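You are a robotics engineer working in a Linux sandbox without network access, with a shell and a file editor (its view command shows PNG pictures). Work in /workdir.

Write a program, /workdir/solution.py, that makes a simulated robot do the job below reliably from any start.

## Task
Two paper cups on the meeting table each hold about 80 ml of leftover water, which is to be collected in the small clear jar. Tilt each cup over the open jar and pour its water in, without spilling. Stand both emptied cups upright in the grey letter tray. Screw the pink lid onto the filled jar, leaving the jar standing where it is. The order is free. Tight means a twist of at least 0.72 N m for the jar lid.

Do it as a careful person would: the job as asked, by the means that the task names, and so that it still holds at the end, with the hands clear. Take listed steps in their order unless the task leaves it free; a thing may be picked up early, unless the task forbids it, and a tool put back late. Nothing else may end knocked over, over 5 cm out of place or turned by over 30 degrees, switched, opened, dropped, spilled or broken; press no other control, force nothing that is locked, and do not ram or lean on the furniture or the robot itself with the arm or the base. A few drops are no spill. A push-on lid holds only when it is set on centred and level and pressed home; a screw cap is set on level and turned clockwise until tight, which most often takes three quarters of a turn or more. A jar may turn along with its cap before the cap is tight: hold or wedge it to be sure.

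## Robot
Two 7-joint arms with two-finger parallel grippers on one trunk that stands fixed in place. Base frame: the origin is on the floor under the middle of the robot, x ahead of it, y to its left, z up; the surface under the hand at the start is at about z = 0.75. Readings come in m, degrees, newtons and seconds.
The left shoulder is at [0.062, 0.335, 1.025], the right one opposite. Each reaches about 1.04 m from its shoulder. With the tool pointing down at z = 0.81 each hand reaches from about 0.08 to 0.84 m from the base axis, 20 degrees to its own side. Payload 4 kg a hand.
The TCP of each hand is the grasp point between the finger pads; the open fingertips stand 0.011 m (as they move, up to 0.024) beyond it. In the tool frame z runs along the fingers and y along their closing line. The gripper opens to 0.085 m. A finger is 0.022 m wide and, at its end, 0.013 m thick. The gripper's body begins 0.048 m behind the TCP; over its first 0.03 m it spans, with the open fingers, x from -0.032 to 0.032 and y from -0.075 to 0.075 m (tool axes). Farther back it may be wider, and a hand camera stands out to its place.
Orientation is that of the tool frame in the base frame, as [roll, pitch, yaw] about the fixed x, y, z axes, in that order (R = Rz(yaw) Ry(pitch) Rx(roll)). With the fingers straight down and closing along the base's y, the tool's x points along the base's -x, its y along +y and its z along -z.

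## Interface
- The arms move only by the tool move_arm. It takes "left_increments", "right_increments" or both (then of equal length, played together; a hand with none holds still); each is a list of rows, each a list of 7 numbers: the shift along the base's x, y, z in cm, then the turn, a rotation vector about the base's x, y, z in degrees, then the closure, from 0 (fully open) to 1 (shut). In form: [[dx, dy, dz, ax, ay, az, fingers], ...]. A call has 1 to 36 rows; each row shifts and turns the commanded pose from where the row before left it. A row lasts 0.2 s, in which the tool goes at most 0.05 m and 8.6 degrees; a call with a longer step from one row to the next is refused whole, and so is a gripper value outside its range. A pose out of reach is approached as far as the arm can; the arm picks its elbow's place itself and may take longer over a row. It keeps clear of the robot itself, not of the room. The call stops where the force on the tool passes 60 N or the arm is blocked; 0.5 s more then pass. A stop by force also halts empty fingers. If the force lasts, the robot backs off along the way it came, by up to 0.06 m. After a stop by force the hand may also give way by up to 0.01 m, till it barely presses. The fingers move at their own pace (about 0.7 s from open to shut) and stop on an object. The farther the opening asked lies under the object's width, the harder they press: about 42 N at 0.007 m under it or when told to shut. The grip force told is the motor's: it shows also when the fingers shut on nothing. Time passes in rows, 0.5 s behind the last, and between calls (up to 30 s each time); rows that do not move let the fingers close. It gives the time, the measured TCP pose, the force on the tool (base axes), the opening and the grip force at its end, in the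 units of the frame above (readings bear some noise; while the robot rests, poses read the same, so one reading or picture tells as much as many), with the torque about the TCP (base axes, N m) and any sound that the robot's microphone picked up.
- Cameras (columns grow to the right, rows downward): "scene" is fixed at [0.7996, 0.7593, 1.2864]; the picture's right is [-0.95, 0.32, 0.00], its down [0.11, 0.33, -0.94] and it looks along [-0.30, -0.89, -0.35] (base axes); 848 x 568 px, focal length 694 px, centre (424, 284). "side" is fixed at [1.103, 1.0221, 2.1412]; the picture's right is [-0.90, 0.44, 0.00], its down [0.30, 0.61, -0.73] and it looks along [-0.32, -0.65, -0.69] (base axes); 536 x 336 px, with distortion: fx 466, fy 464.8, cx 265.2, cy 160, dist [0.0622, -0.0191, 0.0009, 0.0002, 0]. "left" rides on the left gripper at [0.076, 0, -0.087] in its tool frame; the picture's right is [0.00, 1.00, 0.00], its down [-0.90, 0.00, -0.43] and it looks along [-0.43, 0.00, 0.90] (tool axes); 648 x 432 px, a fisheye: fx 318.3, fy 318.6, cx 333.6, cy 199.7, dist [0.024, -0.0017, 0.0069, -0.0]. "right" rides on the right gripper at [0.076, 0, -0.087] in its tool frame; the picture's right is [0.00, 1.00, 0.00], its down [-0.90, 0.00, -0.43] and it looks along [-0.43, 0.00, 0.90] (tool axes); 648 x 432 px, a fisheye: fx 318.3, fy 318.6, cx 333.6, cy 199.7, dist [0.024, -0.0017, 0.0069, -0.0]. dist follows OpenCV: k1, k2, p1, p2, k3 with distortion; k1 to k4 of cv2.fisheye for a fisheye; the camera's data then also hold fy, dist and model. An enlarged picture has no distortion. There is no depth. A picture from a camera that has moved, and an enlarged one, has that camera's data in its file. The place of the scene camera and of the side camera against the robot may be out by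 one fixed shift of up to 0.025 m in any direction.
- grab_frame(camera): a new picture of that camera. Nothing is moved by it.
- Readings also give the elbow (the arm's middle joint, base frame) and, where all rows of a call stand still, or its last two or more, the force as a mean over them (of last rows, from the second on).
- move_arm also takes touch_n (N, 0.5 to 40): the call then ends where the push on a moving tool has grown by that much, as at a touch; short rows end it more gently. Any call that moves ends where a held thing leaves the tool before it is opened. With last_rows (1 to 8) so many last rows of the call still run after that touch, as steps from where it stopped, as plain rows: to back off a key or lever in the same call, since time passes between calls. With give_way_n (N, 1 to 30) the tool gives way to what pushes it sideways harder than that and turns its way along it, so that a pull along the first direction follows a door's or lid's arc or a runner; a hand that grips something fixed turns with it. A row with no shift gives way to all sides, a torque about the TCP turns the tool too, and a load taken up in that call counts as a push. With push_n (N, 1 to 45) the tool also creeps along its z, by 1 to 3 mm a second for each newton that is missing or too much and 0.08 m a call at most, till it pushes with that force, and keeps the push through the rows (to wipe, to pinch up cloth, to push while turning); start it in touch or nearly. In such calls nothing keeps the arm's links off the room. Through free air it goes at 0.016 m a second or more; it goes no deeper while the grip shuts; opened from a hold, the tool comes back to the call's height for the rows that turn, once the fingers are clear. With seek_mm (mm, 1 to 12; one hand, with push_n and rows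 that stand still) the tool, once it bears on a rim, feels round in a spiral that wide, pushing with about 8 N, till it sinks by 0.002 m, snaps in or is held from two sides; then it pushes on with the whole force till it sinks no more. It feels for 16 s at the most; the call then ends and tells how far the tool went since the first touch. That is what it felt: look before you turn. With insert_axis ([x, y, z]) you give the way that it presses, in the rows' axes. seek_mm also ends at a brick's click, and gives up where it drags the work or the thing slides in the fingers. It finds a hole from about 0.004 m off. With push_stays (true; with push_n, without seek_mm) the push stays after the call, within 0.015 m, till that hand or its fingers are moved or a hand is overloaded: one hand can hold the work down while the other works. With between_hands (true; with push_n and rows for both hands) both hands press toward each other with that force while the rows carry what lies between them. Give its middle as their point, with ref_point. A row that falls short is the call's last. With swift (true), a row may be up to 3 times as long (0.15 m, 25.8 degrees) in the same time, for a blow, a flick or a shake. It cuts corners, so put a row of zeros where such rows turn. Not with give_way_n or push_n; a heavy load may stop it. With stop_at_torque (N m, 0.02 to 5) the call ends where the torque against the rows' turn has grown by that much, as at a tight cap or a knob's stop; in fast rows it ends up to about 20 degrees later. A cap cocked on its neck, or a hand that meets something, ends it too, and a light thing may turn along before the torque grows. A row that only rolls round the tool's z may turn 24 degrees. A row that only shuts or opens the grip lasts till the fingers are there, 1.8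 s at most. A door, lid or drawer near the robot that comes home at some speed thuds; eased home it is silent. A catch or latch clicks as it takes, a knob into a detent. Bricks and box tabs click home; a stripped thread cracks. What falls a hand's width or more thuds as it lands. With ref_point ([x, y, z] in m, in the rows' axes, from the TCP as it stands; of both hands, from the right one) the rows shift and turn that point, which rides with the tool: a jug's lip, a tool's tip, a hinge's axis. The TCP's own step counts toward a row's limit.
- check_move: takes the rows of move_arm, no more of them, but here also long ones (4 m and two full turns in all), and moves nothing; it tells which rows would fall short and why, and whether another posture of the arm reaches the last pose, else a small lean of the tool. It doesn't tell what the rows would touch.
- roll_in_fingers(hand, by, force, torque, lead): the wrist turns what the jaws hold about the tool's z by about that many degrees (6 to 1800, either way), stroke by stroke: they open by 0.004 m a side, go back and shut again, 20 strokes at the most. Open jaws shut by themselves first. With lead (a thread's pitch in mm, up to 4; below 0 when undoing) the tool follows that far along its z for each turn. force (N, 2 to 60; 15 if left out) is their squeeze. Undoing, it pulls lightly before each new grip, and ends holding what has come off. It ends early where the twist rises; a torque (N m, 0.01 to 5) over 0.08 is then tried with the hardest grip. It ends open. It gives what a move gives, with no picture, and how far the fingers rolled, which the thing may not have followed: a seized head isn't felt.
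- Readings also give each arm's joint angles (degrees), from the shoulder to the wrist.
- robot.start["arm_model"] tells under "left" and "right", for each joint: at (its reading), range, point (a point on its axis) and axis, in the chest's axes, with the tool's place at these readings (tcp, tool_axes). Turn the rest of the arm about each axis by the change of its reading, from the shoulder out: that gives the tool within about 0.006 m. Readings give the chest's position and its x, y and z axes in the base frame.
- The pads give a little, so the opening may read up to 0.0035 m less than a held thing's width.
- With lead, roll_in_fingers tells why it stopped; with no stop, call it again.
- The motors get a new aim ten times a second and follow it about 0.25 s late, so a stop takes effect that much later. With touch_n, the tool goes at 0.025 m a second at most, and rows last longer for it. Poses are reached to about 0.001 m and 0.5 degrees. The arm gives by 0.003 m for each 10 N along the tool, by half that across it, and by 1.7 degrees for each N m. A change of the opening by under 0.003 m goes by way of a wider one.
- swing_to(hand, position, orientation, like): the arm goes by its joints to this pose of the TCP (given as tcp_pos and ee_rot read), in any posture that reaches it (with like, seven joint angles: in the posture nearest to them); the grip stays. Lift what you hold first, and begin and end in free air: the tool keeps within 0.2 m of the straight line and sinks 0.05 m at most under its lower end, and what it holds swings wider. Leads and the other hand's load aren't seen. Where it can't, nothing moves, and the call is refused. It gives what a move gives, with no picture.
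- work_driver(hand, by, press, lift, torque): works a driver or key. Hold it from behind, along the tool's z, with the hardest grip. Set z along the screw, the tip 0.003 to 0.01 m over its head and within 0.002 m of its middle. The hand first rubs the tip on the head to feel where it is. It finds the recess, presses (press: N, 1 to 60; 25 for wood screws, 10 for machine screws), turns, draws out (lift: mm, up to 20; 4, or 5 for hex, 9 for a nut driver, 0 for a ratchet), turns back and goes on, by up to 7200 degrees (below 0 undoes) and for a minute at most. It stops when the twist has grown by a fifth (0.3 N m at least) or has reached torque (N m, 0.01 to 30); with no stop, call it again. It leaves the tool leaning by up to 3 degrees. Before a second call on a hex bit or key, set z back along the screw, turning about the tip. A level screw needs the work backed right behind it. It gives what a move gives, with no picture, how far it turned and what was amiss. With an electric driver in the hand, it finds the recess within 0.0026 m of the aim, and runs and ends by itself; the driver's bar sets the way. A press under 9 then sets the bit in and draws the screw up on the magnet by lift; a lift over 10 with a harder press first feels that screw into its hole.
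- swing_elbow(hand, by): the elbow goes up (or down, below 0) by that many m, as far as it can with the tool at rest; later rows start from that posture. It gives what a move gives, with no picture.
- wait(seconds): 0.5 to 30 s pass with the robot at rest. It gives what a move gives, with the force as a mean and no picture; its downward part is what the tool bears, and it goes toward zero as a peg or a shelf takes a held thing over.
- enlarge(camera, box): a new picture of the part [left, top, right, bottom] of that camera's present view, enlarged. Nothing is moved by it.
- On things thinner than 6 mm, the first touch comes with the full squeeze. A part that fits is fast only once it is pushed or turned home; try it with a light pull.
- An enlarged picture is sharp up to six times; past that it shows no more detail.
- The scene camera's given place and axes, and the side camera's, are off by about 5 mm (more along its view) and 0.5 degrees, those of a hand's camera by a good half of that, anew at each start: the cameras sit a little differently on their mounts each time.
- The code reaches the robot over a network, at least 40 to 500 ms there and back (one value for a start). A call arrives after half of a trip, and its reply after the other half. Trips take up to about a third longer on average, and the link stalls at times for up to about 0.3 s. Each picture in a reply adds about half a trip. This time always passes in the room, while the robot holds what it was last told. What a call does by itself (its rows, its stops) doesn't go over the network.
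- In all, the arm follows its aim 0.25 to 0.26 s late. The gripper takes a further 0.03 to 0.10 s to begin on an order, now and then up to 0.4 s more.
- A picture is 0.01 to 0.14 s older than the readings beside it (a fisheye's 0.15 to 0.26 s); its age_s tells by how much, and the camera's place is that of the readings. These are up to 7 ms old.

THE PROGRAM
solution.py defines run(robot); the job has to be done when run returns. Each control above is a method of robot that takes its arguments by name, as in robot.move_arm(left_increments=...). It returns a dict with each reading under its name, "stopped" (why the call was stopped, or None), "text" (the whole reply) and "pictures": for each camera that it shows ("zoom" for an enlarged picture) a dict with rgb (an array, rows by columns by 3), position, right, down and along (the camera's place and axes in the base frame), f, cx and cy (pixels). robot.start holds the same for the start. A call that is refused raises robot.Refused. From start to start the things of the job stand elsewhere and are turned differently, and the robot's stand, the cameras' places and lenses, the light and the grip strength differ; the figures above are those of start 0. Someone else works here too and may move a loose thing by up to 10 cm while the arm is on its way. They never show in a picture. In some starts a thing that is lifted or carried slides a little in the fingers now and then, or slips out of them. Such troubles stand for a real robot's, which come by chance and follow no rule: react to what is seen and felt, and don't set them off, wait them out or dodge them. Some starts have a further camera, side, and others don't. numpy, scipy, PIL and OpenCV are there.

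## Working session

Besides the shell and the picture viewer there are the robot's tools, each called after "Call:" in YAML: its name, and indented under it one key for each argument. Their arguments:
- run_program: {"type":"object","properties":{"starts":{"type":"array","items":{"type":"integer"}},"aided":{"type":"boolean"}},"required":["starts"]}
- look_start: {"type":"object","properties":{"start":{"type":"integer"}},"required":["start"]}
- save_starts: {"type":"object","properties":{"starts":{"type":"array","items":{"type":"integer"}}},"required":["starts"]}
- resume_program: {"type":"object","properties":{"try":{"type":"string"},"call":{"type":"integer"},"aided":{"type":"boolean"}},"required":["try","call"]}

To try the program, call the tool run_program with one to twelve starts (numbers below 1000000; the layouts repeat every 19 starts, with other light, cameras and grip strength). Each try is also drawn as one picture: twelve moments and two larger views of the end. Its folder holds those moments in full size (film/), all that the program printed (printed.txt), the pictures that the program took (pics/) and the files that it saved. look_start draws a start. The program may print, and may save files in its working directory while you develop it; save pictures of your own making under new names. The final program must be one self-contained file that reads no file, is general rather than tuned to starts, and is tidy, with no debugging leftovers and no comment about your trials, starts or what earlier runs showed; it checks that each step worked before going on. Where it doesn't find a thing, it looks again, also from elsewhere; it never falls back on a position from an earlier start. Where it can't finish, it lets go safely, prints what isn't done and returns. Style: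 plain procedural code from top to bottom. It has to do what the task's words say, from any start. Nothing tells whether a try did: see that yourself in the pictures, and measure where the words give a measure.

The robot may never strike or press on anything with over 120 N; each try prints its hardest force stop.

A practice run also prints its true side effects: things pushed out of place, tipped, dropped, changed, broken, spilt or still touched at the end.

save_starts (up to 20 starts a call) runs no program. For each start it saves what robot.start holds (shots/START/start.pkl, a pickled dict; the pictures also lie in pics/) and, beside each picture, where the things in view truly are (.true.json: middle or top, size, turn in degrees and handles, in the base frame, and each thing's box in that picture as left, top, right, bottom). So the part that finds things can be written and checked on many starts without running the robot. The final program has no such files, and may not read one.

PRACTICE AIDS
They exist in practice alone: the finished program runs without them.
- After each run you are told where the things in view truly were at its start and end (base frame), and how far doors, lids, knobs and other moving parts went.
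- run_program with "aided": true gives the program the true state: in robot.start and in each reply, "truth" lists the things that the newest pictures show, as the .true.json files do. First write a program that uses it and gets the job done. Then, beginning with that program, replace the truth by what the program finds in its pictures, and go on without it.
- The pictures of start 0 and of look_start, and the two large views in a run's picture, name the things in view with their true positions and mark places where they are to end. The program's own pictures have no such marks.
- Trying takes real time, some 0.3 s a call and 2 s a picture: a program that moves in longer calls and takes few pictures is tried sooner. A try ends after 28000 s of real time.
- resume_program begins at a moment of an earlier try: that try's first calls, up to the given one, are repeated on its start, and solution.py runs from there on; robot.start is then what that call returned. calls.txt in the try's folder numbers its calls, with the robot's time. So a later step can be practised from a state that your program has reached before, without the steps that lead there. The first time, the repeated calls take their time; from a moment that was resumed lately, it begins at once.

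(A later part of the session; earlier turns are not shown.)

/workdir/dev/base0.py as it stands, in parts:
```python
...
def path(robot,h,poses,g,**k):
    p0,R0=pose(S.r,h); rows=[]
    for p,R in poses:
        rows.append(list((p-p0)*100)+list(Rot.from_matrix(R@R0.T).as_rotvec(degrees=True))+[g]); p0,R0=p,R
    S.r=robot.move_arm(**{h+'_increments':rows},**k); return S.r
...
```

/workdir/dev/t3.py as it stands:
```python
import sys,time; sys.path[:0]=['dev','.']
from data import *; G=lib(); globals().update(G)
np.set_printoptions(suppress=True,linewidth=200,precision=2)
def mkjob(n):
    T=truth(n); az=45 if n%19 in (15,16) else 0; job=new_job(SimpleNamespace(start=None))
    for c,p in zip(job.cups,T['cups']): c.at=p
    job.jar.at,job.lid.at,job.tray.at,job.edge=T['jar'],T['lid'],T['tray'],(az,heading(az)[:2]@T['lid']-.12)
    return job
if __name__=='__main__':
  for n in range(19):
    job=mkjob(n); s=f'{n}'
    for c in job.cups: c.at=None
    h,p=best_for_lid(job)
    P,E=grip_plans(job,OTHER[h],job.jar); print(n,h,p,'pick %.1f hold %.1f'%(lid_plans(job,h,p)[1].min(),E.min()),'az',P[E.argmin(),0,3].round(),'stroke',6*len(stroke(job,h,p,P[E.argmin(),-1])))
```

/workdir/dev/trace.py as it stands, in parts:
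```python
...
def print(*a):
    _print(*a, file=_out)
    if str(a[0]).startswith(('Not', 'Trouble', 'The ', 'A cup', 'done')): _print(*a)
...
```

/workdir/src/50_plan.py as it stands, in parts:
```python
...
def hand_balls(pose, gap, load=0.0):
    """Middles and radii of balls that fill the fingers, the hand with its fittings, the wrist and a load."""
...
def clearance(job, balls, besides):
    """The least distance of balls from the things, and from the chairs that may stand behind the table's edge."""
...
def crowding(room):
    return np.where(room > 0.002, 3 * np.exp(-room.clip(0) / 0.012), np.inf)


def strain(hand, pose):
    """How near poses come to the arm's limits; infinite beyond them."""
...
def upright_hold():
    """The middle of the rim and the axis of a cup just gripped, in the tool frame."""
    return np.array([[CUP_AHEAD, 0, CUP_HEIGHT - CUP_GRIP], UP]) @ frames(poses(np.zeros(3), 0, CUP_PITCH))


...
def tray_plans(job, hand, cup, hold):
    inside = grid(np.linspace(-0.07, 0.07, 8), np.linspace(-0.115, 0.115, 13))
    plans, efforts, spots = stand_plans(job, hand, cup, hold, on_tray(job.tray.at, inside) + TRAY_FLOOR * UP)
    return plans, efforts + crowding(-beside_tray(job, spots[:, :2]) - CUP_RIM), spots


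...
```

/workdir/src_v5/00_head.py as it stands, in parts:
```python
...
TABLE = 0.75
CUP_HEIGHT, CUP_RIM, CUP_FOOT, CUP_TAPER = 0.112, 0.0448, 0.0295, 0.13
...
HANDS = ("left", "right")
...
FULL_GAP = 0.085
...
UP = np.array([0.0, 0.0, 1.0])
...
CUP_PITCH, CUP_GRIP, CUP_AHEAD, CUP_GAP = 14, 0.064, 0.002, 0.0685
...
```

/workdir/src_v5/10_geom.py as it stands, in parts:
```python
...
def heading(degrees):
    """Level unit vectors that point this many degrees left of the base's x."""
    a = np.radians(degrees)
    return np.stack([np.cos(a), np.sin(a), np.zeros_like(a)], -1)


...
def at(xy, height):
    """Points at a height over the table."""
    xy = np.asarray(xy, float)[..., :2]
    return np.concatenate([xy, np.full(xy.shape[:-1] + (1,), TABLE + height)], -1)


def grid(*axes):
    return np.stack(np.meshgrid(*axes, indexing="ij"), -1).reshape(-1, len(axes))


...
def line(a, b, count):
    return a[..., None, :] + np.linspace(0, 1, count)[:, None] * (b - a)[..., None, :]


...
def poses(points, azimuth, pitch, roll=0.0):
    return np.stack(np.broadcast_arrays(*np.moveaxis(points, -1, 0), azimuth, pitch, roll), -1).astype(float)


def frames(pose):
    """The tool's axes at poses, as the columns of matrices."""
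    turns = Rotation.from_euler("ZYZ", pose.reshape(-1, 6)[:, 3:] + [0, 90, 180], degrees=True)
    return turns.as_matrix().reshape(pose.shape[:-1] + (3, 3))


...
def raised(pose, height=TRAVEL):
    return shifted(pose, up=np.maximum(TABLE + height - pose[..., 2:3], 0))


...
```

```bash
cd /workdir && python - <<'E'
import cv2,glob,numpy as np
out=[]
for d in ['024_start157','026_start176','025_start176','029_start195']:
    f=sorted(glob.glob(f'runs/{d}/film/*'))[-1]
    im=cv2.imread(f); h=cv2.cvtColor(im,cv2.COLOR_BGR2HSV)
    m=((h[...,0]>160)&(h[...,0]<176)&(h[...,1]>90)&(h[...,2]>70)).astype(np.uint8)
    n,l,st,c=cv2.connectedComponentsWithStats(m); k=1+st[1:,4].argmax(); x,y=c[k].astype(int)
    cr=im[y-25:y+60,x-35:x+35]
    cr=cv2.resize(cr,None,fx=5,fy=5,interpolation=cv2.INTER_CUBIC)
    cr=np.clip(cr*1.6,0,255).astype(np.uint8)
    cv2.putText(cr,d,(5,20),0,.6,(0,255,255),1); out.append(cr)
cv2.imwrite('v/a.png',np.hstack(out))
E
```

```text
(no output)
```

View /workdir/v/a.png

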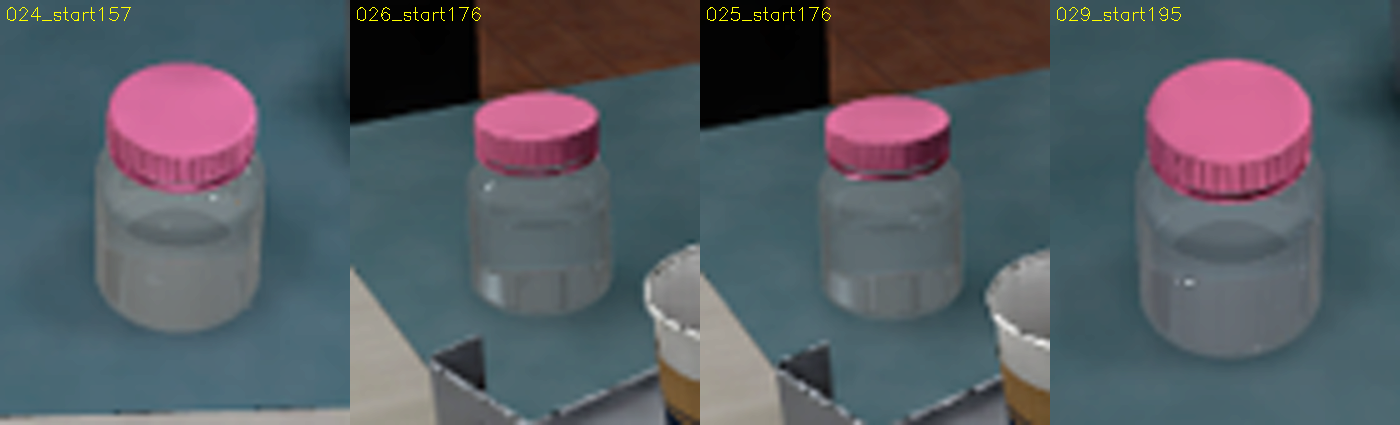

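```bash
cd /workdir && cat runs/026_start171/trace.txt | cut -c1-200 | head -80; echo; cat runs/025_start171/printed.txt; cat runs/029_start196/printed.txt; cat dev/trace.py
```

```text
search jar [0.495 0.015] 0.74
search lid [ 0.319 -0.148] 0.89
search cup [0.311 0.01 ] 0.77
search cup [ 0.405 -0.275] 0.67
search tray [  0.865  -0.202 168.964] 0.64
63.3 survey done
found [('jar', array([0.495, 0.015])), ('cup', array([0.311, 0.01 ])), ('cup', array([ 0.405, -0.275])), ('tray', array([  0.865,  -0.202, 168.964])), ('lid', array([ 0.319, -0.148]))] [0.10065688 0.1
tray True [  0.8645  -0.2145 168.8167]
84.3 plan left [   0.31    0.01    0.81 -112.53   14.      0.  ] effort 2.2 best 2.2
84.3 as_planned True [('cup', array([0.3106, 0.0082]))]
94.6 hold left [ 2.  -0.3 -0.6] lean 12.8 fit 0.63 grip 0.0696 4.6
94.6 hold left [ 2.1 -0.3 -0.7] lean 12.9 fit 0.63 grip 0.0696 4.6
101.3 plan left [  0.53   0.01   0.91 -78.44  12.88 112.18] effort 0.7 best 0.7
101.3 hold left [ 2.4 -0.5 -1.5] lean 13.0 fit 0.64 grip 0.0696 3.5
105.0 as_planned True [('jar', array([0.4962, 0.0124]))]
110.7 hold left [ 2.1 -0.5 -0.9] lean 12.7 fit 0.65 grip 0.0702 4.3
113.6 hold left [ 2.3 -0.6 -1.4] lean 12.8 fit 0.64 grip 0.0702 3.9
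weight 0.74
A cup is poured out: it got 0.74 N lighter.
135.3 hold left [ 1.6 -0.8 -1.1] lean 12.1 fit 0.66 grip 0.0702 4.5
155.4 plan left [  0.87  -0.1    0.97 -22.4   20.15   0.  ] effort 4.8 best 4.8
155.4 as_planned True []
158.3 hold left [ 2.3 -0.1 -1.4] lean 13.0 fit 0.71 grip 0.0702 3.9
163.6 hold left [ 2.1 -0.1 -0.9] lean 12.8 fit 0.72 grip 0.0702 4.0
166.7 STOP left stopped in row 10 (left hand): the force on the tool changed by as much as was asked; the  [  0.937  -0.132   0.821 -22.259  20.946   0.   ] [-0.2, -0.2, -1.2]
175.4 as_planned True [('cup', array([ 0.9367, -0.1314])), ('cup', array([ 0.9367, -0.1314]))]
193.3 plan right [ 0.4  -0.28  0.81 75.98 14.    0.  ] effort 2.7 best 2.7
193.3 as_planned True [('cup', array([ 0.406 , -0.2758]))]
203.7 hold right [-0.  -0.1 -1. ] lean 12.6 fit 0.62 grip 0.0708 4.7
203.7 hold right [-0.  -0.1 -1.2] lean 12.8 fit 0.62 grip 0.0708 4.7
221.6 plan right [  0.51   0.04   0.91  -3.39  12.76 112.09] effort 0.6 best 0.6
221.6 hold right [ 3.1 -0.4 -1.5] lean 11.1 fit 0.7 grip 0.0706 5.0
225.3 as_planned True [('jar', array([0.4965, 0.0135]))]
231.3 hold right [ 2.9 -0.4 -1.1] lean 11.0 fit 0.69 grip 0.0706 5.0
234.2 hold right [ 3.1 -0.3 -1.6] lean 11.1 fit 0.7 grip 0.0706 4.7
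weight 0.52
A cup is poured out: it got 0.52 N lighter.
255.4 hold right [ 3.6  0.  -0.5] lean 10.9 fit 0.69 grip 0.0703 4.6
271.2 plan right [ 0.83 -0.3   0.97 20.54 25.87  0.  ] effort 0.9 best 0.9
271.2 as_planned True []
274.6 hold right [ 4.1 -0.2 -0.4] lean 11.2 fit 0.72 grip 0.0703 3.5
279.8 hold right [ 3.6 -0.1  0.4] lean 11.2 fit 0.73 grip 0.0703 4.2
283.1 STOP right stopped in row 10 (right hand): the force on the tool changed by as much as was asked; the [ 0.897 -0.271  0.823 20.551 26.169  0.   ] [-0.2, -1.0, -0.1]
291.7 as_planned True [('cup', array([ 0.8838, -0.2743])), ('cup', array([ 0.9372, -0.1305])), ('cup', array([ 0.8838, -0.2743]))]
313.5 plan left [  0.32  -0.15   0.77 -62.08  90.     0.  ] effort 0.2 best 0.2
313.5 as_planned True [('lid', array([ 0.3195, -0.1494]))]
323.3 lid hold [ -0.6   0.3 -21.6] None
335.8 plan right [ 0.5   0.01  0.8  86.86  6.    0.  ] effort 1.4 best 1.4
335.8 as_planned True [('jar', array([0.4951, 0.0144]))]
360.2 lid hold [ -0.9   0.6 -22.1] None
366.1 STOP left stopped in row 16 (left hand): the force on the tool changed by as much as was asked; the  [  0.497   0.014   0.856 113.5    90.      0.   ] [-0.7, -0.9, 1.6]
369.3 seated [  0.4969   0.0137   0.8596 113.5     90.       0.    ]
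settled [0.4964 0.0147 0.8355] True
382.8 STOP left stopped in row 19 (left hand): the torque grew by the amount asked; the commanded pose is  [   0.497    0.014    0.854 -139.3     90.       0.   ] [0.0, 0.4, -0.1]
The lid is tight: it took a twist of 1.10 N m after 278 degrees.
The job is done.

A cup is poured out: it got 0.99 N lighter.
Trouble: the cup has slipped from the fingers
Trouble: the cup has slipped from the fingers
Trouble: the cup is nowhere to be seen
Trouble: the cup is nowhere to be seen
A cup is poured out: it got 0.59 N lighter.
Trouble: the left arm finds no way
Trouble: no free place was found for the cup
Trouble: no free place was found for the cup
Trouble: the cup is nowhere to be seen
Trouble: the cup is nowhere to be seen
Trouble: the cup is nowhere to be seen
The lid is tight: it took a twist of 1.17 N m after 277 degrees.
Not done: a cup doesn't stand in the tray
Trouble: the cup has slid in the fingers
Trouble: the cup has slid in the fingers
Trouble: no free place was found for the cup
A cup is poured out: it got 0.87 N lighter.
Trouble: the left arm stopped: stopped in row 4 (left hand): the held thing left the tool; the commanded pose is now the measured one
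Trouble: the cup has slipped from the fingers
A cup is poured out: it got 0.95 N lighter.
Trouble: the cup is nowhere to be seen
Trouble: the cup is nowhere to be seen
Trouble: the cup is nowhere to be seen
The lid is tight: it took a twist of 1.11 N m after 267 degrees.
Not done: a cup doesn't stand in the tray


# ---- development tracing (not part of the final program)
import pickle as _pk, time as _tm
_log = []
_out = open('trace.txt', 'w', buffering=1)
_print = print
def print(*a):
    _print(*a, file=_out)
    if str(a[0]).startswith(('Not', 'Trouble', 'The ', 'A cup', 'done')): _print(*a)
def _wrap(name, show):
    f = globals()[name]
    def g(job, *a, **k):
        r = f(job, *a, **k)
        try: show(job, a, r)
        except Exception as e: print('trace', name, e)
        return r
    globals()[name] = g
def _keep(job, a, v):
    _log.append(dict(truth=_truth[0], force=job.now[a[0] + '_gripper_force'], read_gap=job.now[a[0] + '_finger_gap'], t=job.now['t'], hand=a[0], gap=job.gap[a[0]], **{k: x for k, x in v.items() if k not in ('rgb', 'light', 'pink', 'tan', 'grey', 'colour', 'rough')}))
    _pk.dump(_log, open('views.pkl', 'wb'))
_wrap('look', _keep)
def _h(job, a, r):
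    F = frames(poses(np.zeros(3), 0, CUP_PITCH))
    print(job.now['t'], 'hold', a[0], ((r[0] - upright_hold()[0]) @ F.T * 1e3).round(1), 'lean', round(np.degrees(np.arctan2(-r[1, 2], r[1, 0])), 1), 'fit', _last[0], 'grip', job.now[a[0] + '_finger_gap'], job.now[a[0] + '_gripper_force'])
_last = [0]
_fr = find_held_cup
def find_held_cup(*a):
    r = _fr(*a); _last[0] = round(r[1], 2); return r
_wrap('cup_hold', _h)
_wrap('choose', lambda job, a, r: print(job.now['t'], 'plan', a[0], a[1][r, -1].round(2), 'effort', a[2][r].round(1), 'best', a[2].min().round(1)))
_wrap('try_move', lambda job, a, r: r and print(job.now['t'], 'STOP', a[0], r[:90], job.pose[a[0]].round(3), job.now[a[0] + '_ft_force']))
_wrap('as_planned', lambda job, a, r: print(job.now['t'], 'as_planned', r, [(x.name, x.at.round(4)) for x in a[1:]]))
_wrap('in_reach', lambda job, a, r: r or print('   not in reach', a[1][-1].round(2), job.now[a[0] + '_joint angles']))
_wrap('survey', lambda job, a, r: print(job.now['t'], 'survey done'))
_st = search_table
def search_table(job, thing, views):
    r = _st(job, thing, views); print('search', thing.name, r[0].round(3), round(r[1], 2)); return r
_tr = track
_fo = find_round
def find_round(*a):
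    r = _fo(*a); _fit[0] = round(r[1], 2); return r
_fit = [0]
def track(job, thing, view):
    old = thing.at; r = _tr(job, thing, view)
    if length((thing.at - old)[:2]) > .015: print('   MOVED', thing.name, old.round(3), thing.at.round(3))
    return r
np.set_printoptions(suppress=True, linewidth=200)
_truth = [None]
_nj = new_job
class _Proxy:
    def __init__(self, r): self._r = r
    def __getattr__(self, k): return getattr(self._r, k)
    def grab_frame(self, **k):
        r = self._r.grab_frame(**k); _truth[0] = r.get('truth'); return r
    def move_arm(self, **k):
        t = self.t; r = self._r.move_arm(**k); self.t = r['t']
        h = 'left' if 'left_increments' in k else 'right'
        n = len(k[h + '_increments'])
        _print(r['t'], h, n, 'rows', r[h + '_tcp_pos'], 'elbow', r[h + '_elbow'], r[h + '_joint angles'], 'F', r[h + '_ft_force'], r[h + '_finger_gap'], r[h + '_gripper_force'], [l for l in r['text'].split('\n') if not l.startswith(('t:', 'left_', 'right_', 'chest', 'left joints', 'right joints'))], file=_moves)
        return r
    t = 0
_moves = open('moves.txt', 'w', buffering=1)
def new_job(robot): return _nj(_Proxy(robot))
def _true(job, hand, name):
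    tcp, axes = measured(job, hand)
    o = [o for o in _truth[0] or [] if name in o['name'] and length(np.array(o['centre']) - tcp) < .05]
    return (o[0], ((np.array(o[0]['centre']) - tcp) @ axes @ frames(poses(np.zeros(3), 0, job.pose[hand][4] if name == 'lid' else CUP_PITCH)).T * 1e3).round(1), o[0]['tilt']) if o else None
_wrap('cup_hold', lambda job, a, r: _truth[0] and print('      true', _true(job, a[0], 'cup')[1:], 'pitch/roll', job.pose[a[0]][4:].round()))
_wrap('lid_hold', lambda job, a, r: print(job.now['t'], 'lid hold', (frames(poses(np.zeros(3), 0, job.pose[a[0]][4])) @ r * 1e3).round(1), _truth[0] and _true(job, a[0], 'lid')[1:]))
_wrap('inspect_tray', lambda job, a, r: print('tray', job.inspected, job.tray.at.round(4)))
def _sw(self, **k):
    h = k['hand']
    try: r = self._r.swing_to(**k)
    except self._r.Refused as e:
        print('swing refused', str(e)[:150], np.round(k['position'], 2), np.round(k['like'])); raise
    _print(r['t'], h, 0, 'rows', r[h + '_tcp_pos'], 'elbow', r[h + '_elbow'], r[h + '_joint angles'], 'F', r[h + '_ft_force'], r[h + '_finger_gap'], r[h + '_gripper_force'], [l for l in r['text'].split('\n') if not l.startswith(('t:', 'left_', 'right_', 'chest', 'left joints', 'right joints'))], file=_moves)
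    d = np.abs(np.array(r[h + '_joint angles']) - k['like'])
    if d[[1, 3, 5]].max() > 15: print(r['t'], 'swing odd', r[h + '_joint angles'], np.round(k['like']))
    return r
_Proxy.swing_to = _sw
_wrap('begin', lambda job, a, r: print('found', [(t.name, t.at is not None and t.at.round(3)) for t in loose_things(job)], job.edge))
_wrap('tilt_cup', lambda job, a, r: print('weight', r and round(r, 2)))
_wrap('grip_on_jar', lambda job, a, r: print('settled', r.round(4), job.capped))
_wrap('seat_lid', lambda job, a, r: print(job.now['t'], 'seated', job.pose[a[0]].round(4)))
_wrap('turn_lid_over', lambda job, a, r: print('The lid was turned over'))
```

```bash
cd /workdir && cat src/20_pics.py src/40_find.py
```

```text
# ---------------------------------------------------------------- pictures

def with_features(picture):
    """The picture with maps of how bright, rough, pink, tan and tray-grey each pixel is."""
    r, g, b = cv2.split(cv2.GaussianBlur(picture["rgb"].astype(np.float32), (0, 0), 0.6))
    total = r + g + b + 30
    light = np.log(total)
    bright = light > np.percentile(light, 70)
    red, blue = (hue - np.median(hue[bright]) for hue in ((r - g) / total, (b - g) / total))
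    rough = np.tanh(cv2.GaussianBlur(np.abs(light - cv2.GaussianBlur(light, (0, 0), 2)), (0, 0), 1.5) / 0.03)
    return dict(picture, light=light, rough=rough, colour=cv2.merge([light, 5 * red, 5 * blue]),
                pink=np.minimum(red, 2 * blue), tan=np.minimum(red - blue, -3 * blue),
                grey=np.exp(-((red + 0.018) ** 2 + (blue - 0.03) ** 2) / 0.022 ** 2))


def project(view, points):
    """Pixels of base-frame points in a fisheye view."""
    axes = np.array([view["right"], view["down"], view["along"]])
    x, y, z = np.moveaxis((points - view["position"]) @ axes.T, -1, 0)
    r = np.hypot(x, y) + 1e-9
    angle = np.arctan2(r, z)
    scale = angle * np.polyval([*view["dist"][::-1], 1], angle * angle) / r
    return np.stack([view["f"] * x * scale + view["cx"], view["fy"] * y * scale + view["cy"]], -1)


def sample(image, pixels):
    """The image's values at these pixels, NaN outside it."""
    flat = pixels.reshape(-1, 2).astype(np.float32)
    padded = np.pad(flat, ((0, -len(flat) % 1024), (0, 0))).reshape(-1, 1024, 2)
    values = cv2.remap(image, padded, None, cv2.INTER_LINEAR, borderValue=(np.nan,) * 4)
    return values.reshape(-1, *image.shape[2:])[:len(flat)].reshape(pixels.shape[:-1] + image.shape[2:])


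def across(view, feature, curve, width):
    """A feature left of, on and right of curves (..., n, 3), about this many metres to either side."""
    reach = np.clip(width * view["f"] / length(curve[..., 0, :] - view["position"]).mean(), 1, 16)
    image = cv2.GaussianBlur(view[feature], (0, 0), 0.4 * reach)
    pixels = project(view, curve)
    left = unit(np.gradient(pixels, axis=-2))[..., ::-1] * [reach, -reach]
    return sample(image, pixels + left), sample(image, pixels), sample(image, pixels - left)


def steps(view, feature, curve, width, full):
    """For each point of a curve, from -1 to 1, how much higher a feature is on its left."""
    left, _, right = across(view, feature, curve, width)
    return np.nan_to_num(np.tanh((left - right) / full))


def edges(view, curve, width, full):
    """For each point of a curve, from 0 to 1, how much the colour changes across it."""
    left, middle, right = across(view, "colour", curve, width)
    change = length(left - middle) + length(right - middle)
    return np.nan_to_num(np.tanh(change / full))


def ridges(view, feature, curve, width, full):
    """For each point of a curve, from 0 to 1, how much higher a feature is there than on both sides."""
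    left, middle, right = across(view, feature, curve, width)
    return np.nan_to_num(np.tanh((middle - np.maximum(left, right)) / full)).clip(0)


def climb(score, tried, step, width, rounds=6):
    """The best of the tried rows, bettered on ever finer grids with ever sharper edges. Gives its score too."""
    offsets = grid(*[np.arange(-2, 3)] * len(step)) * step
    for i in range(rounds):
        best = tried[score(tried, width * 0.7 ** i).argmax()]
        tried = best + offsets * 0.55 ** (i + 1)
    return best, score(best[None], width * 0.5)[0]


# ---------------------------------------------------------------- finding things
# Each *_fit says, from about 0 to 1, how well a view shows the thing with its foot at each of some points.

def cup_fit(view, feet, width):
    """A white rim over a tan sleeve with a dark band."""
    facing = bearing(view["position"] - feet)

    def girth(height, start, stop, count=8):
        return arc(feet + height * UP, CUP_FOOT + CUP_TAPER * height, facing, start, stop, count)

    sleeve = np.stack([girth(SLEEVE[0], -55, 55), girth(SLEEVE[1], 60, -60)], 1)
    band = np.stack([girth(BAND[0], 55, -55), girth(BAND[1], -55, 55)], 1)
    rim = arc(feet + CUP_HEIGHT * UP, CUP_RIM, facing, 0, 345, 24)
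    return (0.5 * steps(view, "tan", sleeve, width, 0.08).mean((1, 2))
            + 0.2 * steps(view, "tan", band, width, 0.08).mean((1, 2)) + 0.3 * edges(view, rim, width, 0.3).mean(1))


def jar_fit(view, feet, width):
    """A thin pink ring round the neck."""
    return ridges(view, "pink", arc(feet + RING_HEIGHT * UP, RING_RADIUS, 0, 0, 350, 36), width + 0.003, 0.03).mean(1)


def lid_fit(view, feet, width):
    """A level pink disc, whose outline is its lower edge where the side faces the camera, else its upper one."""
    low = arc(feet, LID_RADIUS, 0, 0, 350, 36)
    facing = ((low - feet[:, None]) * (view["position"] - low)).sum(-1) > 0
    lower, upper = steps(view, "pink", np.stack([low, low + LID_HEIGHT * UP]), width, 0.1)
    return np.where(facing, lower, upper).mean(1)


def capped_fit(view, feet, width):
    """The jar with the lid on it."""
    return lid_fit(view, feet + (LID_SEATED - 0.002) * UP, width)


def tray_fit(view, trays, width):
    """A grey box with a gap in its front, for rows of x, y, yaw."""
    low, high = (line(corners[:, [1, 2, 3, 5]], corners[:, [2, 3, 4, 0]], 14)[:, :, 1:-1]
                 for corners in (tray_outline(trays, TRAY_INSET), tray_outline(trays) + TRAY_WALL * UP))
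    outward = np.cross(low[:, :, -1] - low[:, :, 0], high[:, :, 0] - low[:, :, 0])
    lower = ((outward * (view["position"] - low[:, :, 0])).sum(-1) > 0) | [False, False, False, True]
    outline = steps(view, "grey", np.where(lower[..., None, None], low, high), width, 0.5).mean((1, 2))
    return 0.7 * outline + edges(view, high, width, 0.4).mean(2) @ [0.12, 0.12, 0.12, -0.12]


def together(fit, views, rows, width):
    """The best fit in any of the views, where a far view counts less than a near one."""
    distances = [length(at(rows, 0) - view["position"]) for view in views]
    return np.max([fit(view, rows, width) * (1.1 - 0.3 * d) for view, d in zip(views, distances)], 0)


def showing(views, feature, height, spread, level, spots):
    """The spots that have a feature of at least this level within some pixels, in any view."""
    kernel, points = np.ones((spread, spread), np.uint8), at(spots, height)
    values = [sample(cv2.dilate(cv2.blur(view[feature], (2, 2)), kernel), project(view, points)) for view in views]
    return spots[np.nan_to_num(values).max(0) > level]


def find_round(fit, views, spots, step, height=0.0):
    """Where among the spots a round thing that stands at this height is seen best, and its fit."""
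    def score(xy, width):
        return together(fit, views, at(xy, height), width)

    if not len(spots):
        return np.zeros(2), 0.0
    rough = spots[score(spots, step).argmax()]
    best = climb(score, rough + square(4 * step, step / 3), [step / 3] * 2, 0.6 * step, rounds=4)[0]
    return best, score(best[None], 0.5 * step)[0]


def find_tray(views, spots, yaws, last=None):
    """The tray's x, y and yaw, and its fit. What the views leave open stays as it last was."""
    def score(rows, width):
        change = 0 if last is None else length((rows - last) * [1, 1, 0.003])
        return together(tray_fit, views, rows, width) - np.minimum(2 * change, 0.06)

    trays = np.array([[*spot, yaw] for spot in spots for yaw in yaws])
    starts = trays[np.argsort(-score(trays, 0.015))[:4]]
    return max((climb(score, start[None], [0.015, 0.015, 6], 0.012) for start in starts), key=lambda found: found[1])


def tray_near(view, last):
    return find_tray([view], last[:2] + square(0.12, 0.02), last[2] + np.arange(-30, 31, 10), last)


def find_table_edge(views, thing):
    """The table's near edge, as the azimuth of the way onto the table and the edge's distance from the base."""
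    def score(lines, width):
        ahead, left = heading(lines[:, 0]), heading(lines[:, 0] + 90)
        middle = at(ahead * lines[:, 1:] + left * (left @ thing)[:, None], 0)
        edge = line(middle + 0.7 * left, middle - 0.7 * left, 50)
        behind = ahead @ thing > lines[:, 1]
        return behind * sum(steps(view, "light", edge, width, 0.6).mean(1) for view in views)

    return climb(score, grid(np.arange(-70, 71, 2), np.arange(0.05, 0.9, 0.015)), [2, 0.015], 0.02)[0]


def oval(middle, axis, side, radius, squeeze, half=176):
    """Points of a ring that is squeezed by so much from either side, to this many degrees from its back."""
    a = np.radians(np.arange(-half, half + 1, 8))[:, None]
    return (middle[..., None, :] - (radius - squeeze) * np.sin(a) * side
            + radius * np.cos(a) * np.cross(side, axis)[..., None, :])


def find_held_cup(view, expected, squeeze):
    """The middle of a held cup's rim and the cup's axis in the tool frame, near the expected ones, and the fit."""
    side, upright = view["axes"][:, 1], view["axes"] @ expected[1]
    ahead, pinch = np.cross(upright, side), view["tcp"] + view["axes"] @ expected[0] - (CUP_HEIGHT - CUP_GRIP) * upright
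    heights = np.array([SLEEVE[1], BAND[1], BAND[0], SLEEVE[0]])[:, None]

    def placed(rows):
        axis = upright * np.cos(np.radians(rows[:, 3:])) + ahead * np.sin(np.radians(rows[:, 3:]))
        return pinch + rows[:, :2] @ [ahead, side] + (CUP_HEIGHT - CUP_GRIP + rows[:, 2:3]) * axis, axis

    def score(rows, width):
        middle, axis = placed(rows)
        rim = oval(middle - 0.0015 * axis, axis, side, CUP_RIM, squeeze)
        girths = oval(middle[:, None] - (CUP_HEIGHT - heights) * axis[:, None], axis[:, None], side,
                      CUP_FOOT + CUP_TAPER * heights[:, None], squeeze, 64)
        return (0.6 * ridges(view, "rough", rim, width + 0.0035, 0.4).mean(1) - np.abs(rows) @ [3, 0, 0, 0.001]
                + steps(view, "tan", girths, width, 0.08).mean(2) @ [0.26, -0.12, 0.12, -0.1])

    near = grid(np.linspace(-0.006, 0.018, 9), [0], np.linspace(-0.04, 0.05, 46), np.linspace(-20, 28, 13))
    best, fit = climb(score, near, [0.003, 0.001, 0.002, 3], 0.002)
    middle, axis = placed(best[None])
    return np.concatenate([middle - view["tcp"], axis]) @ view["axes"], fit


def find_lid(view, guess):
    """The middle of a level lid's lower edge, near a guess, and the fit."""
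    near = guess + grid(*[np.linspace(-0.016, 0.016, 9)] * 2, np.linspace(-0.012, 0.028, 11))
    return climb(lambda feet, width: lid_fit(view, feet, width), near, [0.004] * 3, 0.003, rounds=8)


def hollow_side_up(view, foot):
    """Whether a lid shows a rim that is brighter than the wall inside it."""
    rings = [arc(foot + LID_HEIGHT * UP, radius, 0, 0, 350, 36) for radius in np.linspace(0.02, 0.032, 25)]
    light = sample(view["light"], project(view, np.array(rings)))
    return np.median((light - np.minimum.accumulate(light))[10:].max(0)) > 0.32
```

```bash
cd /workdir && cat dev/t33.py | head -50; python dev/t33.py 2>&1 | tail -60; cat dev/t32.py
```

```text
import glob,re,numpy as np
for d in sorted(glob.glob('runs/01[89]*')+glob.glob('runs/02[01346]*')):
    last=None; since=[]; pitch=0
    for l in open(d+'/trace.txt'):
        m=re.match(r'(\S+) hold (\w+) \[([^\]]*)\] lean (\S+) fit (\S+) grip \S+ (\S+)',l)
        p=re.match(r'(\S+) plan (\w+) \[([^\]]*)\]',l)
        if p:
            v=np.array(p[3].split(),float); kind='pour' if abs(v[5])>50 else 'pick' if v[2]<.85 else 'stand'; pitch=v[4]; n=0
            if kind=='pick': last=None
        if l.startswith('weight'): kind='poured'; n=0
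        if m:
            h=np.r_[np.array(m[3].split(),float),float(m[4])]; n+=1
            if last is not None and (abs(h-last)[[0,2]].max()>9): print(d[5:],m[1],kind,n,'pitch %.0f'%pitch,'ahead/up/lean',last[[0,2,3]],'->',h[[0,2,3]],'F',m[6])
            last=h
018_start113 270.9 stand 1 pitch 25 ahead/up/lean [ 7.  -1.4 10.2] -> [13.6  8.6  6.3] F 4.3
018_start117 177.7 stand 1 pitch 13 ahead/up/lean [ 0.4 -1.3 13.4] -> [29.6 28.3  0.8] F 3.2
018_start117 364.3 stand 1 pitch 21 ahead/up/lean [23.8 34.7  5.7] -> [ 0.  0. 14.] F 2.4
019_start131 221.0 pour 1 pitch 13 ahead/up/lean [ 2.1  0.1 12.7] -> [  2.7 -27.2  11.9] F 6.0
019_start135 273.7 stand 1 pitch 20 ahead/up/lean [ 5.  -3.6 11.6] -> [  1.8 -22.7   2.3] F 3.4
019_start135 273.7 stand 2 pitch 20 ahead/up/lean [  1.8 -22.7   2.3] -> [ 0.  0. 14.] F 3.4
020_start135 234.6 pour 1 pitch 13 ahead/up/lean [ 1.7 -0.5 13.1] -> [  4.  -17.8  12.4] F 6.7
024_start158 279.2 poured 1 pitch 7 ahead/up/lean [ 5.8 -5.4  5.7] -> [8.1 4.7 5.7] F 3.3
024_start165 103.1 pour 1 pitch 13 ahead/up/lean [ 1.2 -1.9 13. ] -> [  7.1 -31.6   9.7] F 7.5
import sys; sys.path[:0]=['dev','.']
from t3 import *
import warnings; warnings.simplefilter('ignore')
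rng=np.random.default_rng(0)
def tipped_plans(job,hand,cup,mid,az,tilt):
    turn=Rotation.from_rotvec(tilt*heading(az+90),degrees=True).as_matrix()
    phi,q=grid(np.arange(0,360,8.),[14,4,-6]).T
    R=turn@frames(poses(np.zeros(3),phi,q))
    e=Rotation.from_matrix(R).as_euler('ZYZ',degrees=True)-[0,90,180]; e=(e+180)%360-180
    grip=np.c_[np.tile(mid,(len(e),1)),e]
    before=grip.copy(); before[:,:3]-=.07*R[...,2]
    plans=np.stack([raised(before),before,grip],1)
    m,r=hand_balls(grip,FULL_GAP)
    room=(m[...,2]-r).min(1)-TABLE-TRAY_FLOOR+.004
    return plans,strain(hand,plans).max(1)+strain(hand,raised(grip))+crowding(clearance(job,hand_balls(line(plans[:,:-1],plans[:,1:],4),FULL_GAP),[cup]).min((1,2)))+crowding(room)
tot={'lean':[], 'lie':[], 'lie_any':[]}
for n in range(19):
    job=mkjob(n); cup=job.cups[0]; job.cups[1].at=None; s=f'{n}'
    for kind in tot:
        ok=[]
        for h in HANDS:
            P,E,S=tray_plans(job,h,cup,upright_hold())
            if not np.isfinite(E.min()): continue
            b=E.argmin()
            for _ in range(5):
                az=P[b,1,3]+(rng.uniform(-180,180) if kind=='lie_any' else rng.normal(0,30)); tilt=40 if kind=='lean' else 82.6
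                a=np.sin(np.radians(tilt))*heading(az)+np.cos(np.radians(tilt))*UP
                mid=S[b]+(0.0 if kind=='lean' else -.03)*heading(az)+CUP_FOOT*np.sin(np.radians(tilt))*UP+CUP_GRIP*a
                ok.append(any(np.isfinite(tipped_plans(job,g,cup,mid,az,tilt)[1].min()) for g in HANDS))
        tot[kind]+=ok; s+=f' {kind} {np.mean(ok):.1f}'
    print(s,end=' |')
print(); print({k:round(np.mean(v),2) for k,v in tot.items()})
```

```bash
cd /workdir && for d in runs/01[6-9]* runs/02*; do f=$d/printed.txt; [ -f $f ] || continue; t=$(cat $f $d/trace.txt 2>/dev/null | grep -E "slipped|left the tool|slid|Not done" | cut -c1-70 | sort | uniq -c | tr '\n' ';' | tr -s ' '); [ -n "$t" ] && echo "$d: $t"; done | cut -c1-260
```

```text
runs/016_start101:  2 Not done: the lid isn't tight on the jar;
runs/016_start109:  1 176.0 STOP left stopped in row 1 (left hand): the held thing left the ; 2 Trouble: the left arm stopped: stopped in row 1 (left hand): the held ;
runs/017_start103:  2 Trouble: the cup has slid in the fingers;
runs/017_start107:  4 Trouble: the cup has slid in the fingers;
runs/018_start121:  1 209.5 STOP right stopped in row 2 (right hand): the held thing left th; 2 Trouble: the right arm stopped: stopped in row 2 (right hand): the hel;
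runs/019_start124:  2 Trouble: the cup has slid in the fingers;
runs/019_start125:  2 Trouble: the cup has slid in the fingers; 2 Trouble: the cup has slipped from the fingers;
runs/019_start126:  2 Trouble: the cup has slid in the fingers; 4 Trouble: the cup has slipped from the fingers;
runs/019_start128:  2 Trouble: the lid has slipped from the fingers;
runs/019_start131:  2 Not done: a cup doesn't stand in the tray;
runs/019_start135:  1 277.6 STOP right stopped in row 1 (right hand): the held thing left th; 2 Trouble: the right arm stopped: stopped in row 1 (right hand): the hel;
runs/020_start135:  2 Trouble: the cup has slid in the fingers;
runs/021_start137:  2 Not done: the lid isn't tight on the jar;
runs/021_start138:  1 571.1 STOP right stopped in row 9 (right hand): the held thing left th; 2 Not done: the lid isn't tight on the jar; 4 Trouble: the lid has slipped from the fingers; 2 Trouble: the right arm stopped: stopped in row 9 (right hand): the hel;
runs/022_start0:  2 Not done: a cup isn't emptied into the jar; a cup isn't emptied into t;
runs/022_start13:  1 149.2 STOP right stopped in row 8 (right hand): the held thing left th; 2 Not done: a cup isn't emptied into the jar; a cup isn't emptied into t; 2 Trouble: the right arm stopped: stopped in row 8 (right hand): the hel;
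runs/022_start15:  2 Not done: a cup isn't emptied into the jar; a cup isn't emptied into t;
runs/022_start5:  2 Not done: a cup isn't emptied into the jar; a cup isn't emptied into t;
runs/024_start165:  2 Trouble: the cup has slid in the fingers;
runs/025_start171:  1 Not done: a cup doesn't stand in the tray; 2 Trouble: the cup has slipped from the fingers;
runs/025_start172:  1 Trouble: the lid has slipped from the fingers;
runs/026_start170:  2 Trouble: the lid has slipped from the fingers;
runs/029_start196:  1 Not done: a cup doesn't stand in the tray; 2 Trouble: the cup has slid in the fingers; 1 Trouble: the cup has slipped from the fingers; 1 Trouble: the left arm stopped: stopped in row 4 (left hand): the held ;
```

```bash
cd /workdir && python - <<'E'
import cv2,glob,numpy as np
out=[]
for d in ['019_start131','025_start171','029_start196']:
    f=sorted(glob.glob(f'runs/{d}/film/*'))[-1]
    im=cv2.imread(f); cv2.putText(im,d,(5,20),0,.6,(0,255,255),1); out.append(im)
cv2.imwrite('v/a.png',cv2.resize(np.hstack(out),None,fx=.8,fy=.8))
E
cat dev/chaos.py dev/chaos2.py dev/t3.py build.sh dev/ed.py
```

```text
# ---- fault injection (development only)
_rng = np.random.default_rng()
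_done = set()
def _once(key):
    if key in _done: return False
    _done.add(key); return True
def _nudge(job, thing, key):
    if _once(key):
        a, r = _rng.uniform(0, 6.283), _rng.uniform(.04, .1)
        thing.at = thing.at + np.r_[r * np.cos(a), r * np.sin(a), [_rng.uniform(-10, 10)] * (len(thing.at) - 2)]
        print(job.now['t'], 'CHAOS', key, thing.at.round(3))
def _pre(name, act):
    f = globals()[name]
    def g(job, *a, **k):
        act(job, *a); return f(job, *a, **k)
    globals()[name] = g
_pre('pick_cup', lambda job, hand, cup: _nudge(job, cup, 'cup%d' % id(cup)))
_pre('pour', lambda job, hand, cup: _nudge(job, job.jar, 'jar%d' % id(cup)))
def _tray(job, hand, cup, near=None):
    _nudge(job, job.tray, 'tray')
_pre('stand_cup', _tray)
_pre('pick_lid', lambda job, hand, pitch: _nudge(job, job.lid, 'lid'))
def _hj(job, hand):
    need(not _once('holdfail'), 'CHAOS hold')
    _nudge(job, job.jar, 'jarhold')
_pre('hold_jar', _hj)
_sl = screw_lid
def screw_lid(job, hand, foot, turns, pitch):
    if _once('screw'):
        move(job, hand, poses(foot + (grip_height(pitch) - .002) * UP, turns[0] - 24, pitch)); need(False, 'CHAOS screw')
    _sl(job, hand, foot, turns, pitch)

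# ---- fault injection (development only): skip the cups, turn the lid upside down first
_hs = hollow_side_up
_n = [0]
def hollow_side_up(view, foot):
    rings = [arc(foot + LID_HEIGHT * UP, radius, 0, 0, 350, 36) for radius in np.linspace(0.02, 0.032, 25)]
    light = sample(view["light"], project(view, np.array(rings)))
    r = _hs(view, foot); _n[0] += 1
    print('The hollow', np.median((light - np.minimum.accumulate(light))[10:].max(0)).round(2), r)
    return r or _n[0] == 1
def clear_cup(job, cup): pass
import sys,time; sys.path[:0]=['dev','.']
from data import *; G=lib(); globals().update(G)
np.set_printoptions(suppress=True,linewidth=200,precision=2)
def mkjob(n):
    T=truth(n); az=45 if n%19 in (15,16) else 0; job=new_job(SimpleNamespace(start=None))
    for c,p in zip(job.cups,T['cups']): c.at=p
    job.jar.at,job.lid.at,job.tray.at,job.edge=T['jar'],T['lid'],T['tray'],(az,heading(az)[:2]@T['lid']-.12)
    return job
if __name__=='__main__':
  for n in range(19):
    job=mkjob(n); s=f'{n}'
    for c in job.cups: c.at=None
    h,p=best_for_lid(job)
    P,E=grip_plans(job,OTHER[h],job.jar); print(n,h,p,'pick %.1f hold %.1f'%(lid_plans(job,h,p)[1].min(),E.min()),'az',P[E.argmin(),0,3].round(),'stroke',6*len(stroke(job,h,p,P[E.argmin(),-1])))
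#!/bin/sh
cd /workdir; cat src/*.py > solution.py; [ "$1" = final ] || cat dev/trace.py >> solution.py; python -c "import ast;ast.parse(open('solution.py').read())"; wc -l solution.py
import re
def sub(f,a,b,n=1):
    s=open('/workdir/src/'+f).read(); assert s.count(a)>=1,(f,a); open('/workdir/src/'+f,'w').write(s.replace(a,b) if n==0 else s.replace(a,b,n))
def fun(f,name,new):
    s=open('/workdir/src/'+f).read()+'\n\n'; m=re.search(r'^def '+name+r'\(.*?\n\n\n',s,flags=re.S|re.M); assert m,(f,name)
    s=s[:m.start()]+(new.strip('\n')+'\n\n\n' if new else '')+s[m.end():]; open('/workdir/src/'+f,'w').write(s.rstrip('\n')+'\n')
```

View /workdir/v/a.png

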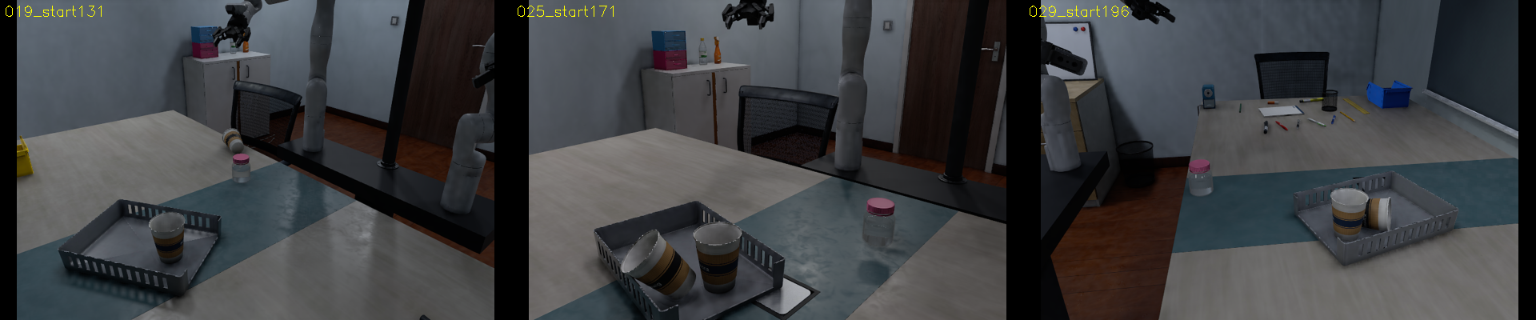

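```bash
cd /workdir && cp -r src src_v6 && cat dev/data.py | head -40; cat > dev/t34.py <<'E'
import sys; sys.path[:0]=['dev','.']
from t3 import *
import warnings; warnings.simplefilter('ignore')
rng=np.random.default_rng(0)
def tipped_plans(job,hand,cup,mid,az,tilt):
    turns,pitch=grid(az+np.array([-20,-10,0,10,20]),np.arange(tilt+14,15,-10)).T
    grip=poses(mid,turns,pitch)
    before=grip.copy(); before[:,:3]-=.06*frames(grip)[...,2]
    plans=np.stack([raised(before),before,grip],1)
    m,r=hand_balls(grip,FULL_GAP)
    room=(m[...,2]-r).min(1)-TABLE
    e=strain(hand,plans).max(1)+strain(hand,raised(grip))+crowding(clearance(job,hand_balls(line(plans[:,:-1],plans[:,1:],4),FULL_GAP),[cup]).min((1,2)))+crowding(room)
    return plans,e
tot={'lean':[], 'lie':[], 'lie_any':[], 'table':[]}; direct={k:[] for k in tot}
for n in range(19):
    job=mkjob(n); cup=job.cups[0]; start=cup.at; job.cups[1].at=None; s=f'{n}'
    for kind in tot:
        ok=[]
        for h in HANDS:
            P,E,S=tray_plans(job,h,cup,upright_hold())
            if not np.isfinite(E.min()): continue
            b=E.argmin()
            for _ in range(8):
                az=P[b,1,3]+(rng.uniform(-180,180) if kind in('lie_any','table') else rng.normal(0,30)); tilt=40 if kind=='lean' else 82.
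                a=np.sin(np.radians(tilt))*heading(az)+np.cos(np.radians(tilt))*UP
                base=S[b] if kind!='table' else at(start+rng.uniform(0,.7)*(S[b,:2]-start)+rng.normal(0,.04,2),0)
                mid=base+(0.0 if kind=='lean' else -.03)*heading(az)+CUP_FOOT*np.sin(np.radians(tilt))*UP+CUP_GRIP*a
                R=[tipped_plans(job,g,cup,mid,az,tilt) for g in HANDS]
                best=max([p[np.isfinite(e),-1,4].max(initial=-1) for p,e in R])
                ok.append(best>0); direct[kind].append(best-tilt>=-7)
        tot[kind]+=ok; s+=f' {kind} {np.mean(ok):.1f}'
    print(s)
print({k:round(np.mean(v),2) for k,v in tot.items()}); print({k:round(np.mean(v),2) for k,v in direct.items()})
E
python dev/t34.py
```

```text
import pickle, glob, json, numpy as np
def lib(*upto):
    import os
    src=''.join(open(f).read() for f in sorted(glob.glob('/workdir/src/*.py')))
    g={}; exec(compile(src,'lib','exec'),g); return g
def truth(n):
    T={}
    for f in glob.glob(f'/workdir/shots/{n%19}/pics/*.true.json'):
        for o in json.load(open(f))['things']:
            if 'top' in o: T['tray']=np.array([*o['top'][:2],o['yaw']])
            elif 'cup' in o['name']: T.setdefault('cups',set()).add(tuple(o['centre'][:2]))
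            elif o['name']=='jar lid': T['lid']=np.array(o['centre'][:2])
            elif o['name']=='plastic jar': T['jar']=np.array(o['centre'][:2])
    T['cups']=np.array(sorted(T['cups']))
    if 'lid' not in T: T['lid']=np.array({5:(.67,-.1),6:(.62,-.1),14:(.62,-.05)}[n%19])
    return T
def survey(n):
    return pickle.load(open(glob.glob(f'/workdir/runs/0[01][09]_start{n}/log.pkl')[0],'rb'))
def views(n,g,start=True):
    from base0 import pose
    M=pickle.load(open('/workdir/dev/mount.pkl','rb')); V=[]
    for t,r in survey(n):
        for h in ('left','right'):
            if h in r['pictures'] and (start or t!='start'):
                p,R=pose(r,h); V.append(dict(g['with_features'](r['pictures'][h]),position=p+R@M[n,h],hand=h,raw=r['pictures'][h]['position'],R=R))
    return V
def run_views(d,g):
    import cv2
    L=pickle.load(open(d+'/views.pkl','rb')); F=[f for f in sorted(glob.glob(d+'/pics/*.png')) if not f.split('/')[-1].startswith('000') and ('left' in f or 'right' in f)]
    assert len(F)==len(L),(len(F),len(L))
    return [dict(v,file=f) for v,f in zip(L,F)]
def load(v,g):
    import cv2
    return g['with_features'](dict(v,rgb=cv2.imread(v['file'])[...,::-1]))
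0 lean 1.0 lie 1.0 lie_any 0.6 table 0.9
1 lean 0.0 lie 0.0 lie_any 0.0 table 0.6
2 lean 0.9 lie 0.8 lie_any 0.1 table 0.9
3 lean 0.9 lie 0.9 lie_any 0.4 table 0.8
4 lean 0.6 lie 0.1 lie_any 0.1 table 0.9
5 lean 0.4 lie 0.4 lie_any 0.1 table 0.8
6 lean 0.9 lie 0.5 lie_any 0.1 table 0.9
7 lean 1.0 lie 1.0 lie_any 0.3 table 0.7
8 lean 0.9 lie 0.9 lie_any 0.6 table 1.0
9 lean 1.0 lie 0.9 lie_any 0.1 table 0.8
10 lean 1.0 lie 1.0 lie_any 0.4 table 0.9
11 lean 0.2 lie 0.0 lie_any 0.0 table 0.7
12 lean 0.9 lie 0.8 lie_any 0.4 table 0.4
13 lean 0.8 lie 0.8 lie_any 0.4 table 0.5
14 lean 0.4 lie 0.1 lie_any 0.1 table 0.7
15 lean 0.9 lie 1.0 lie_any 0.2 table 1.0
16 lean 1.0 lie 1.0 lie_any 1.0 table 1.0
17 lean 0.9 lie 0.5 lie_any 0.3 table 1.0
18 lean 1.0 lie 1.0 lie_any 0.4 table 0.7
{'lean': np.float64(0.77), 'lie': np.float64(0.65), 'lie_any': np.float64(0.27), 'table': np.float64(0.78)}
{'lean': np.float64(0.55), 'lie': np.float64(0.03), 'lie_any': np.float64(0.03), 'table': np.float64(0.71)}
```

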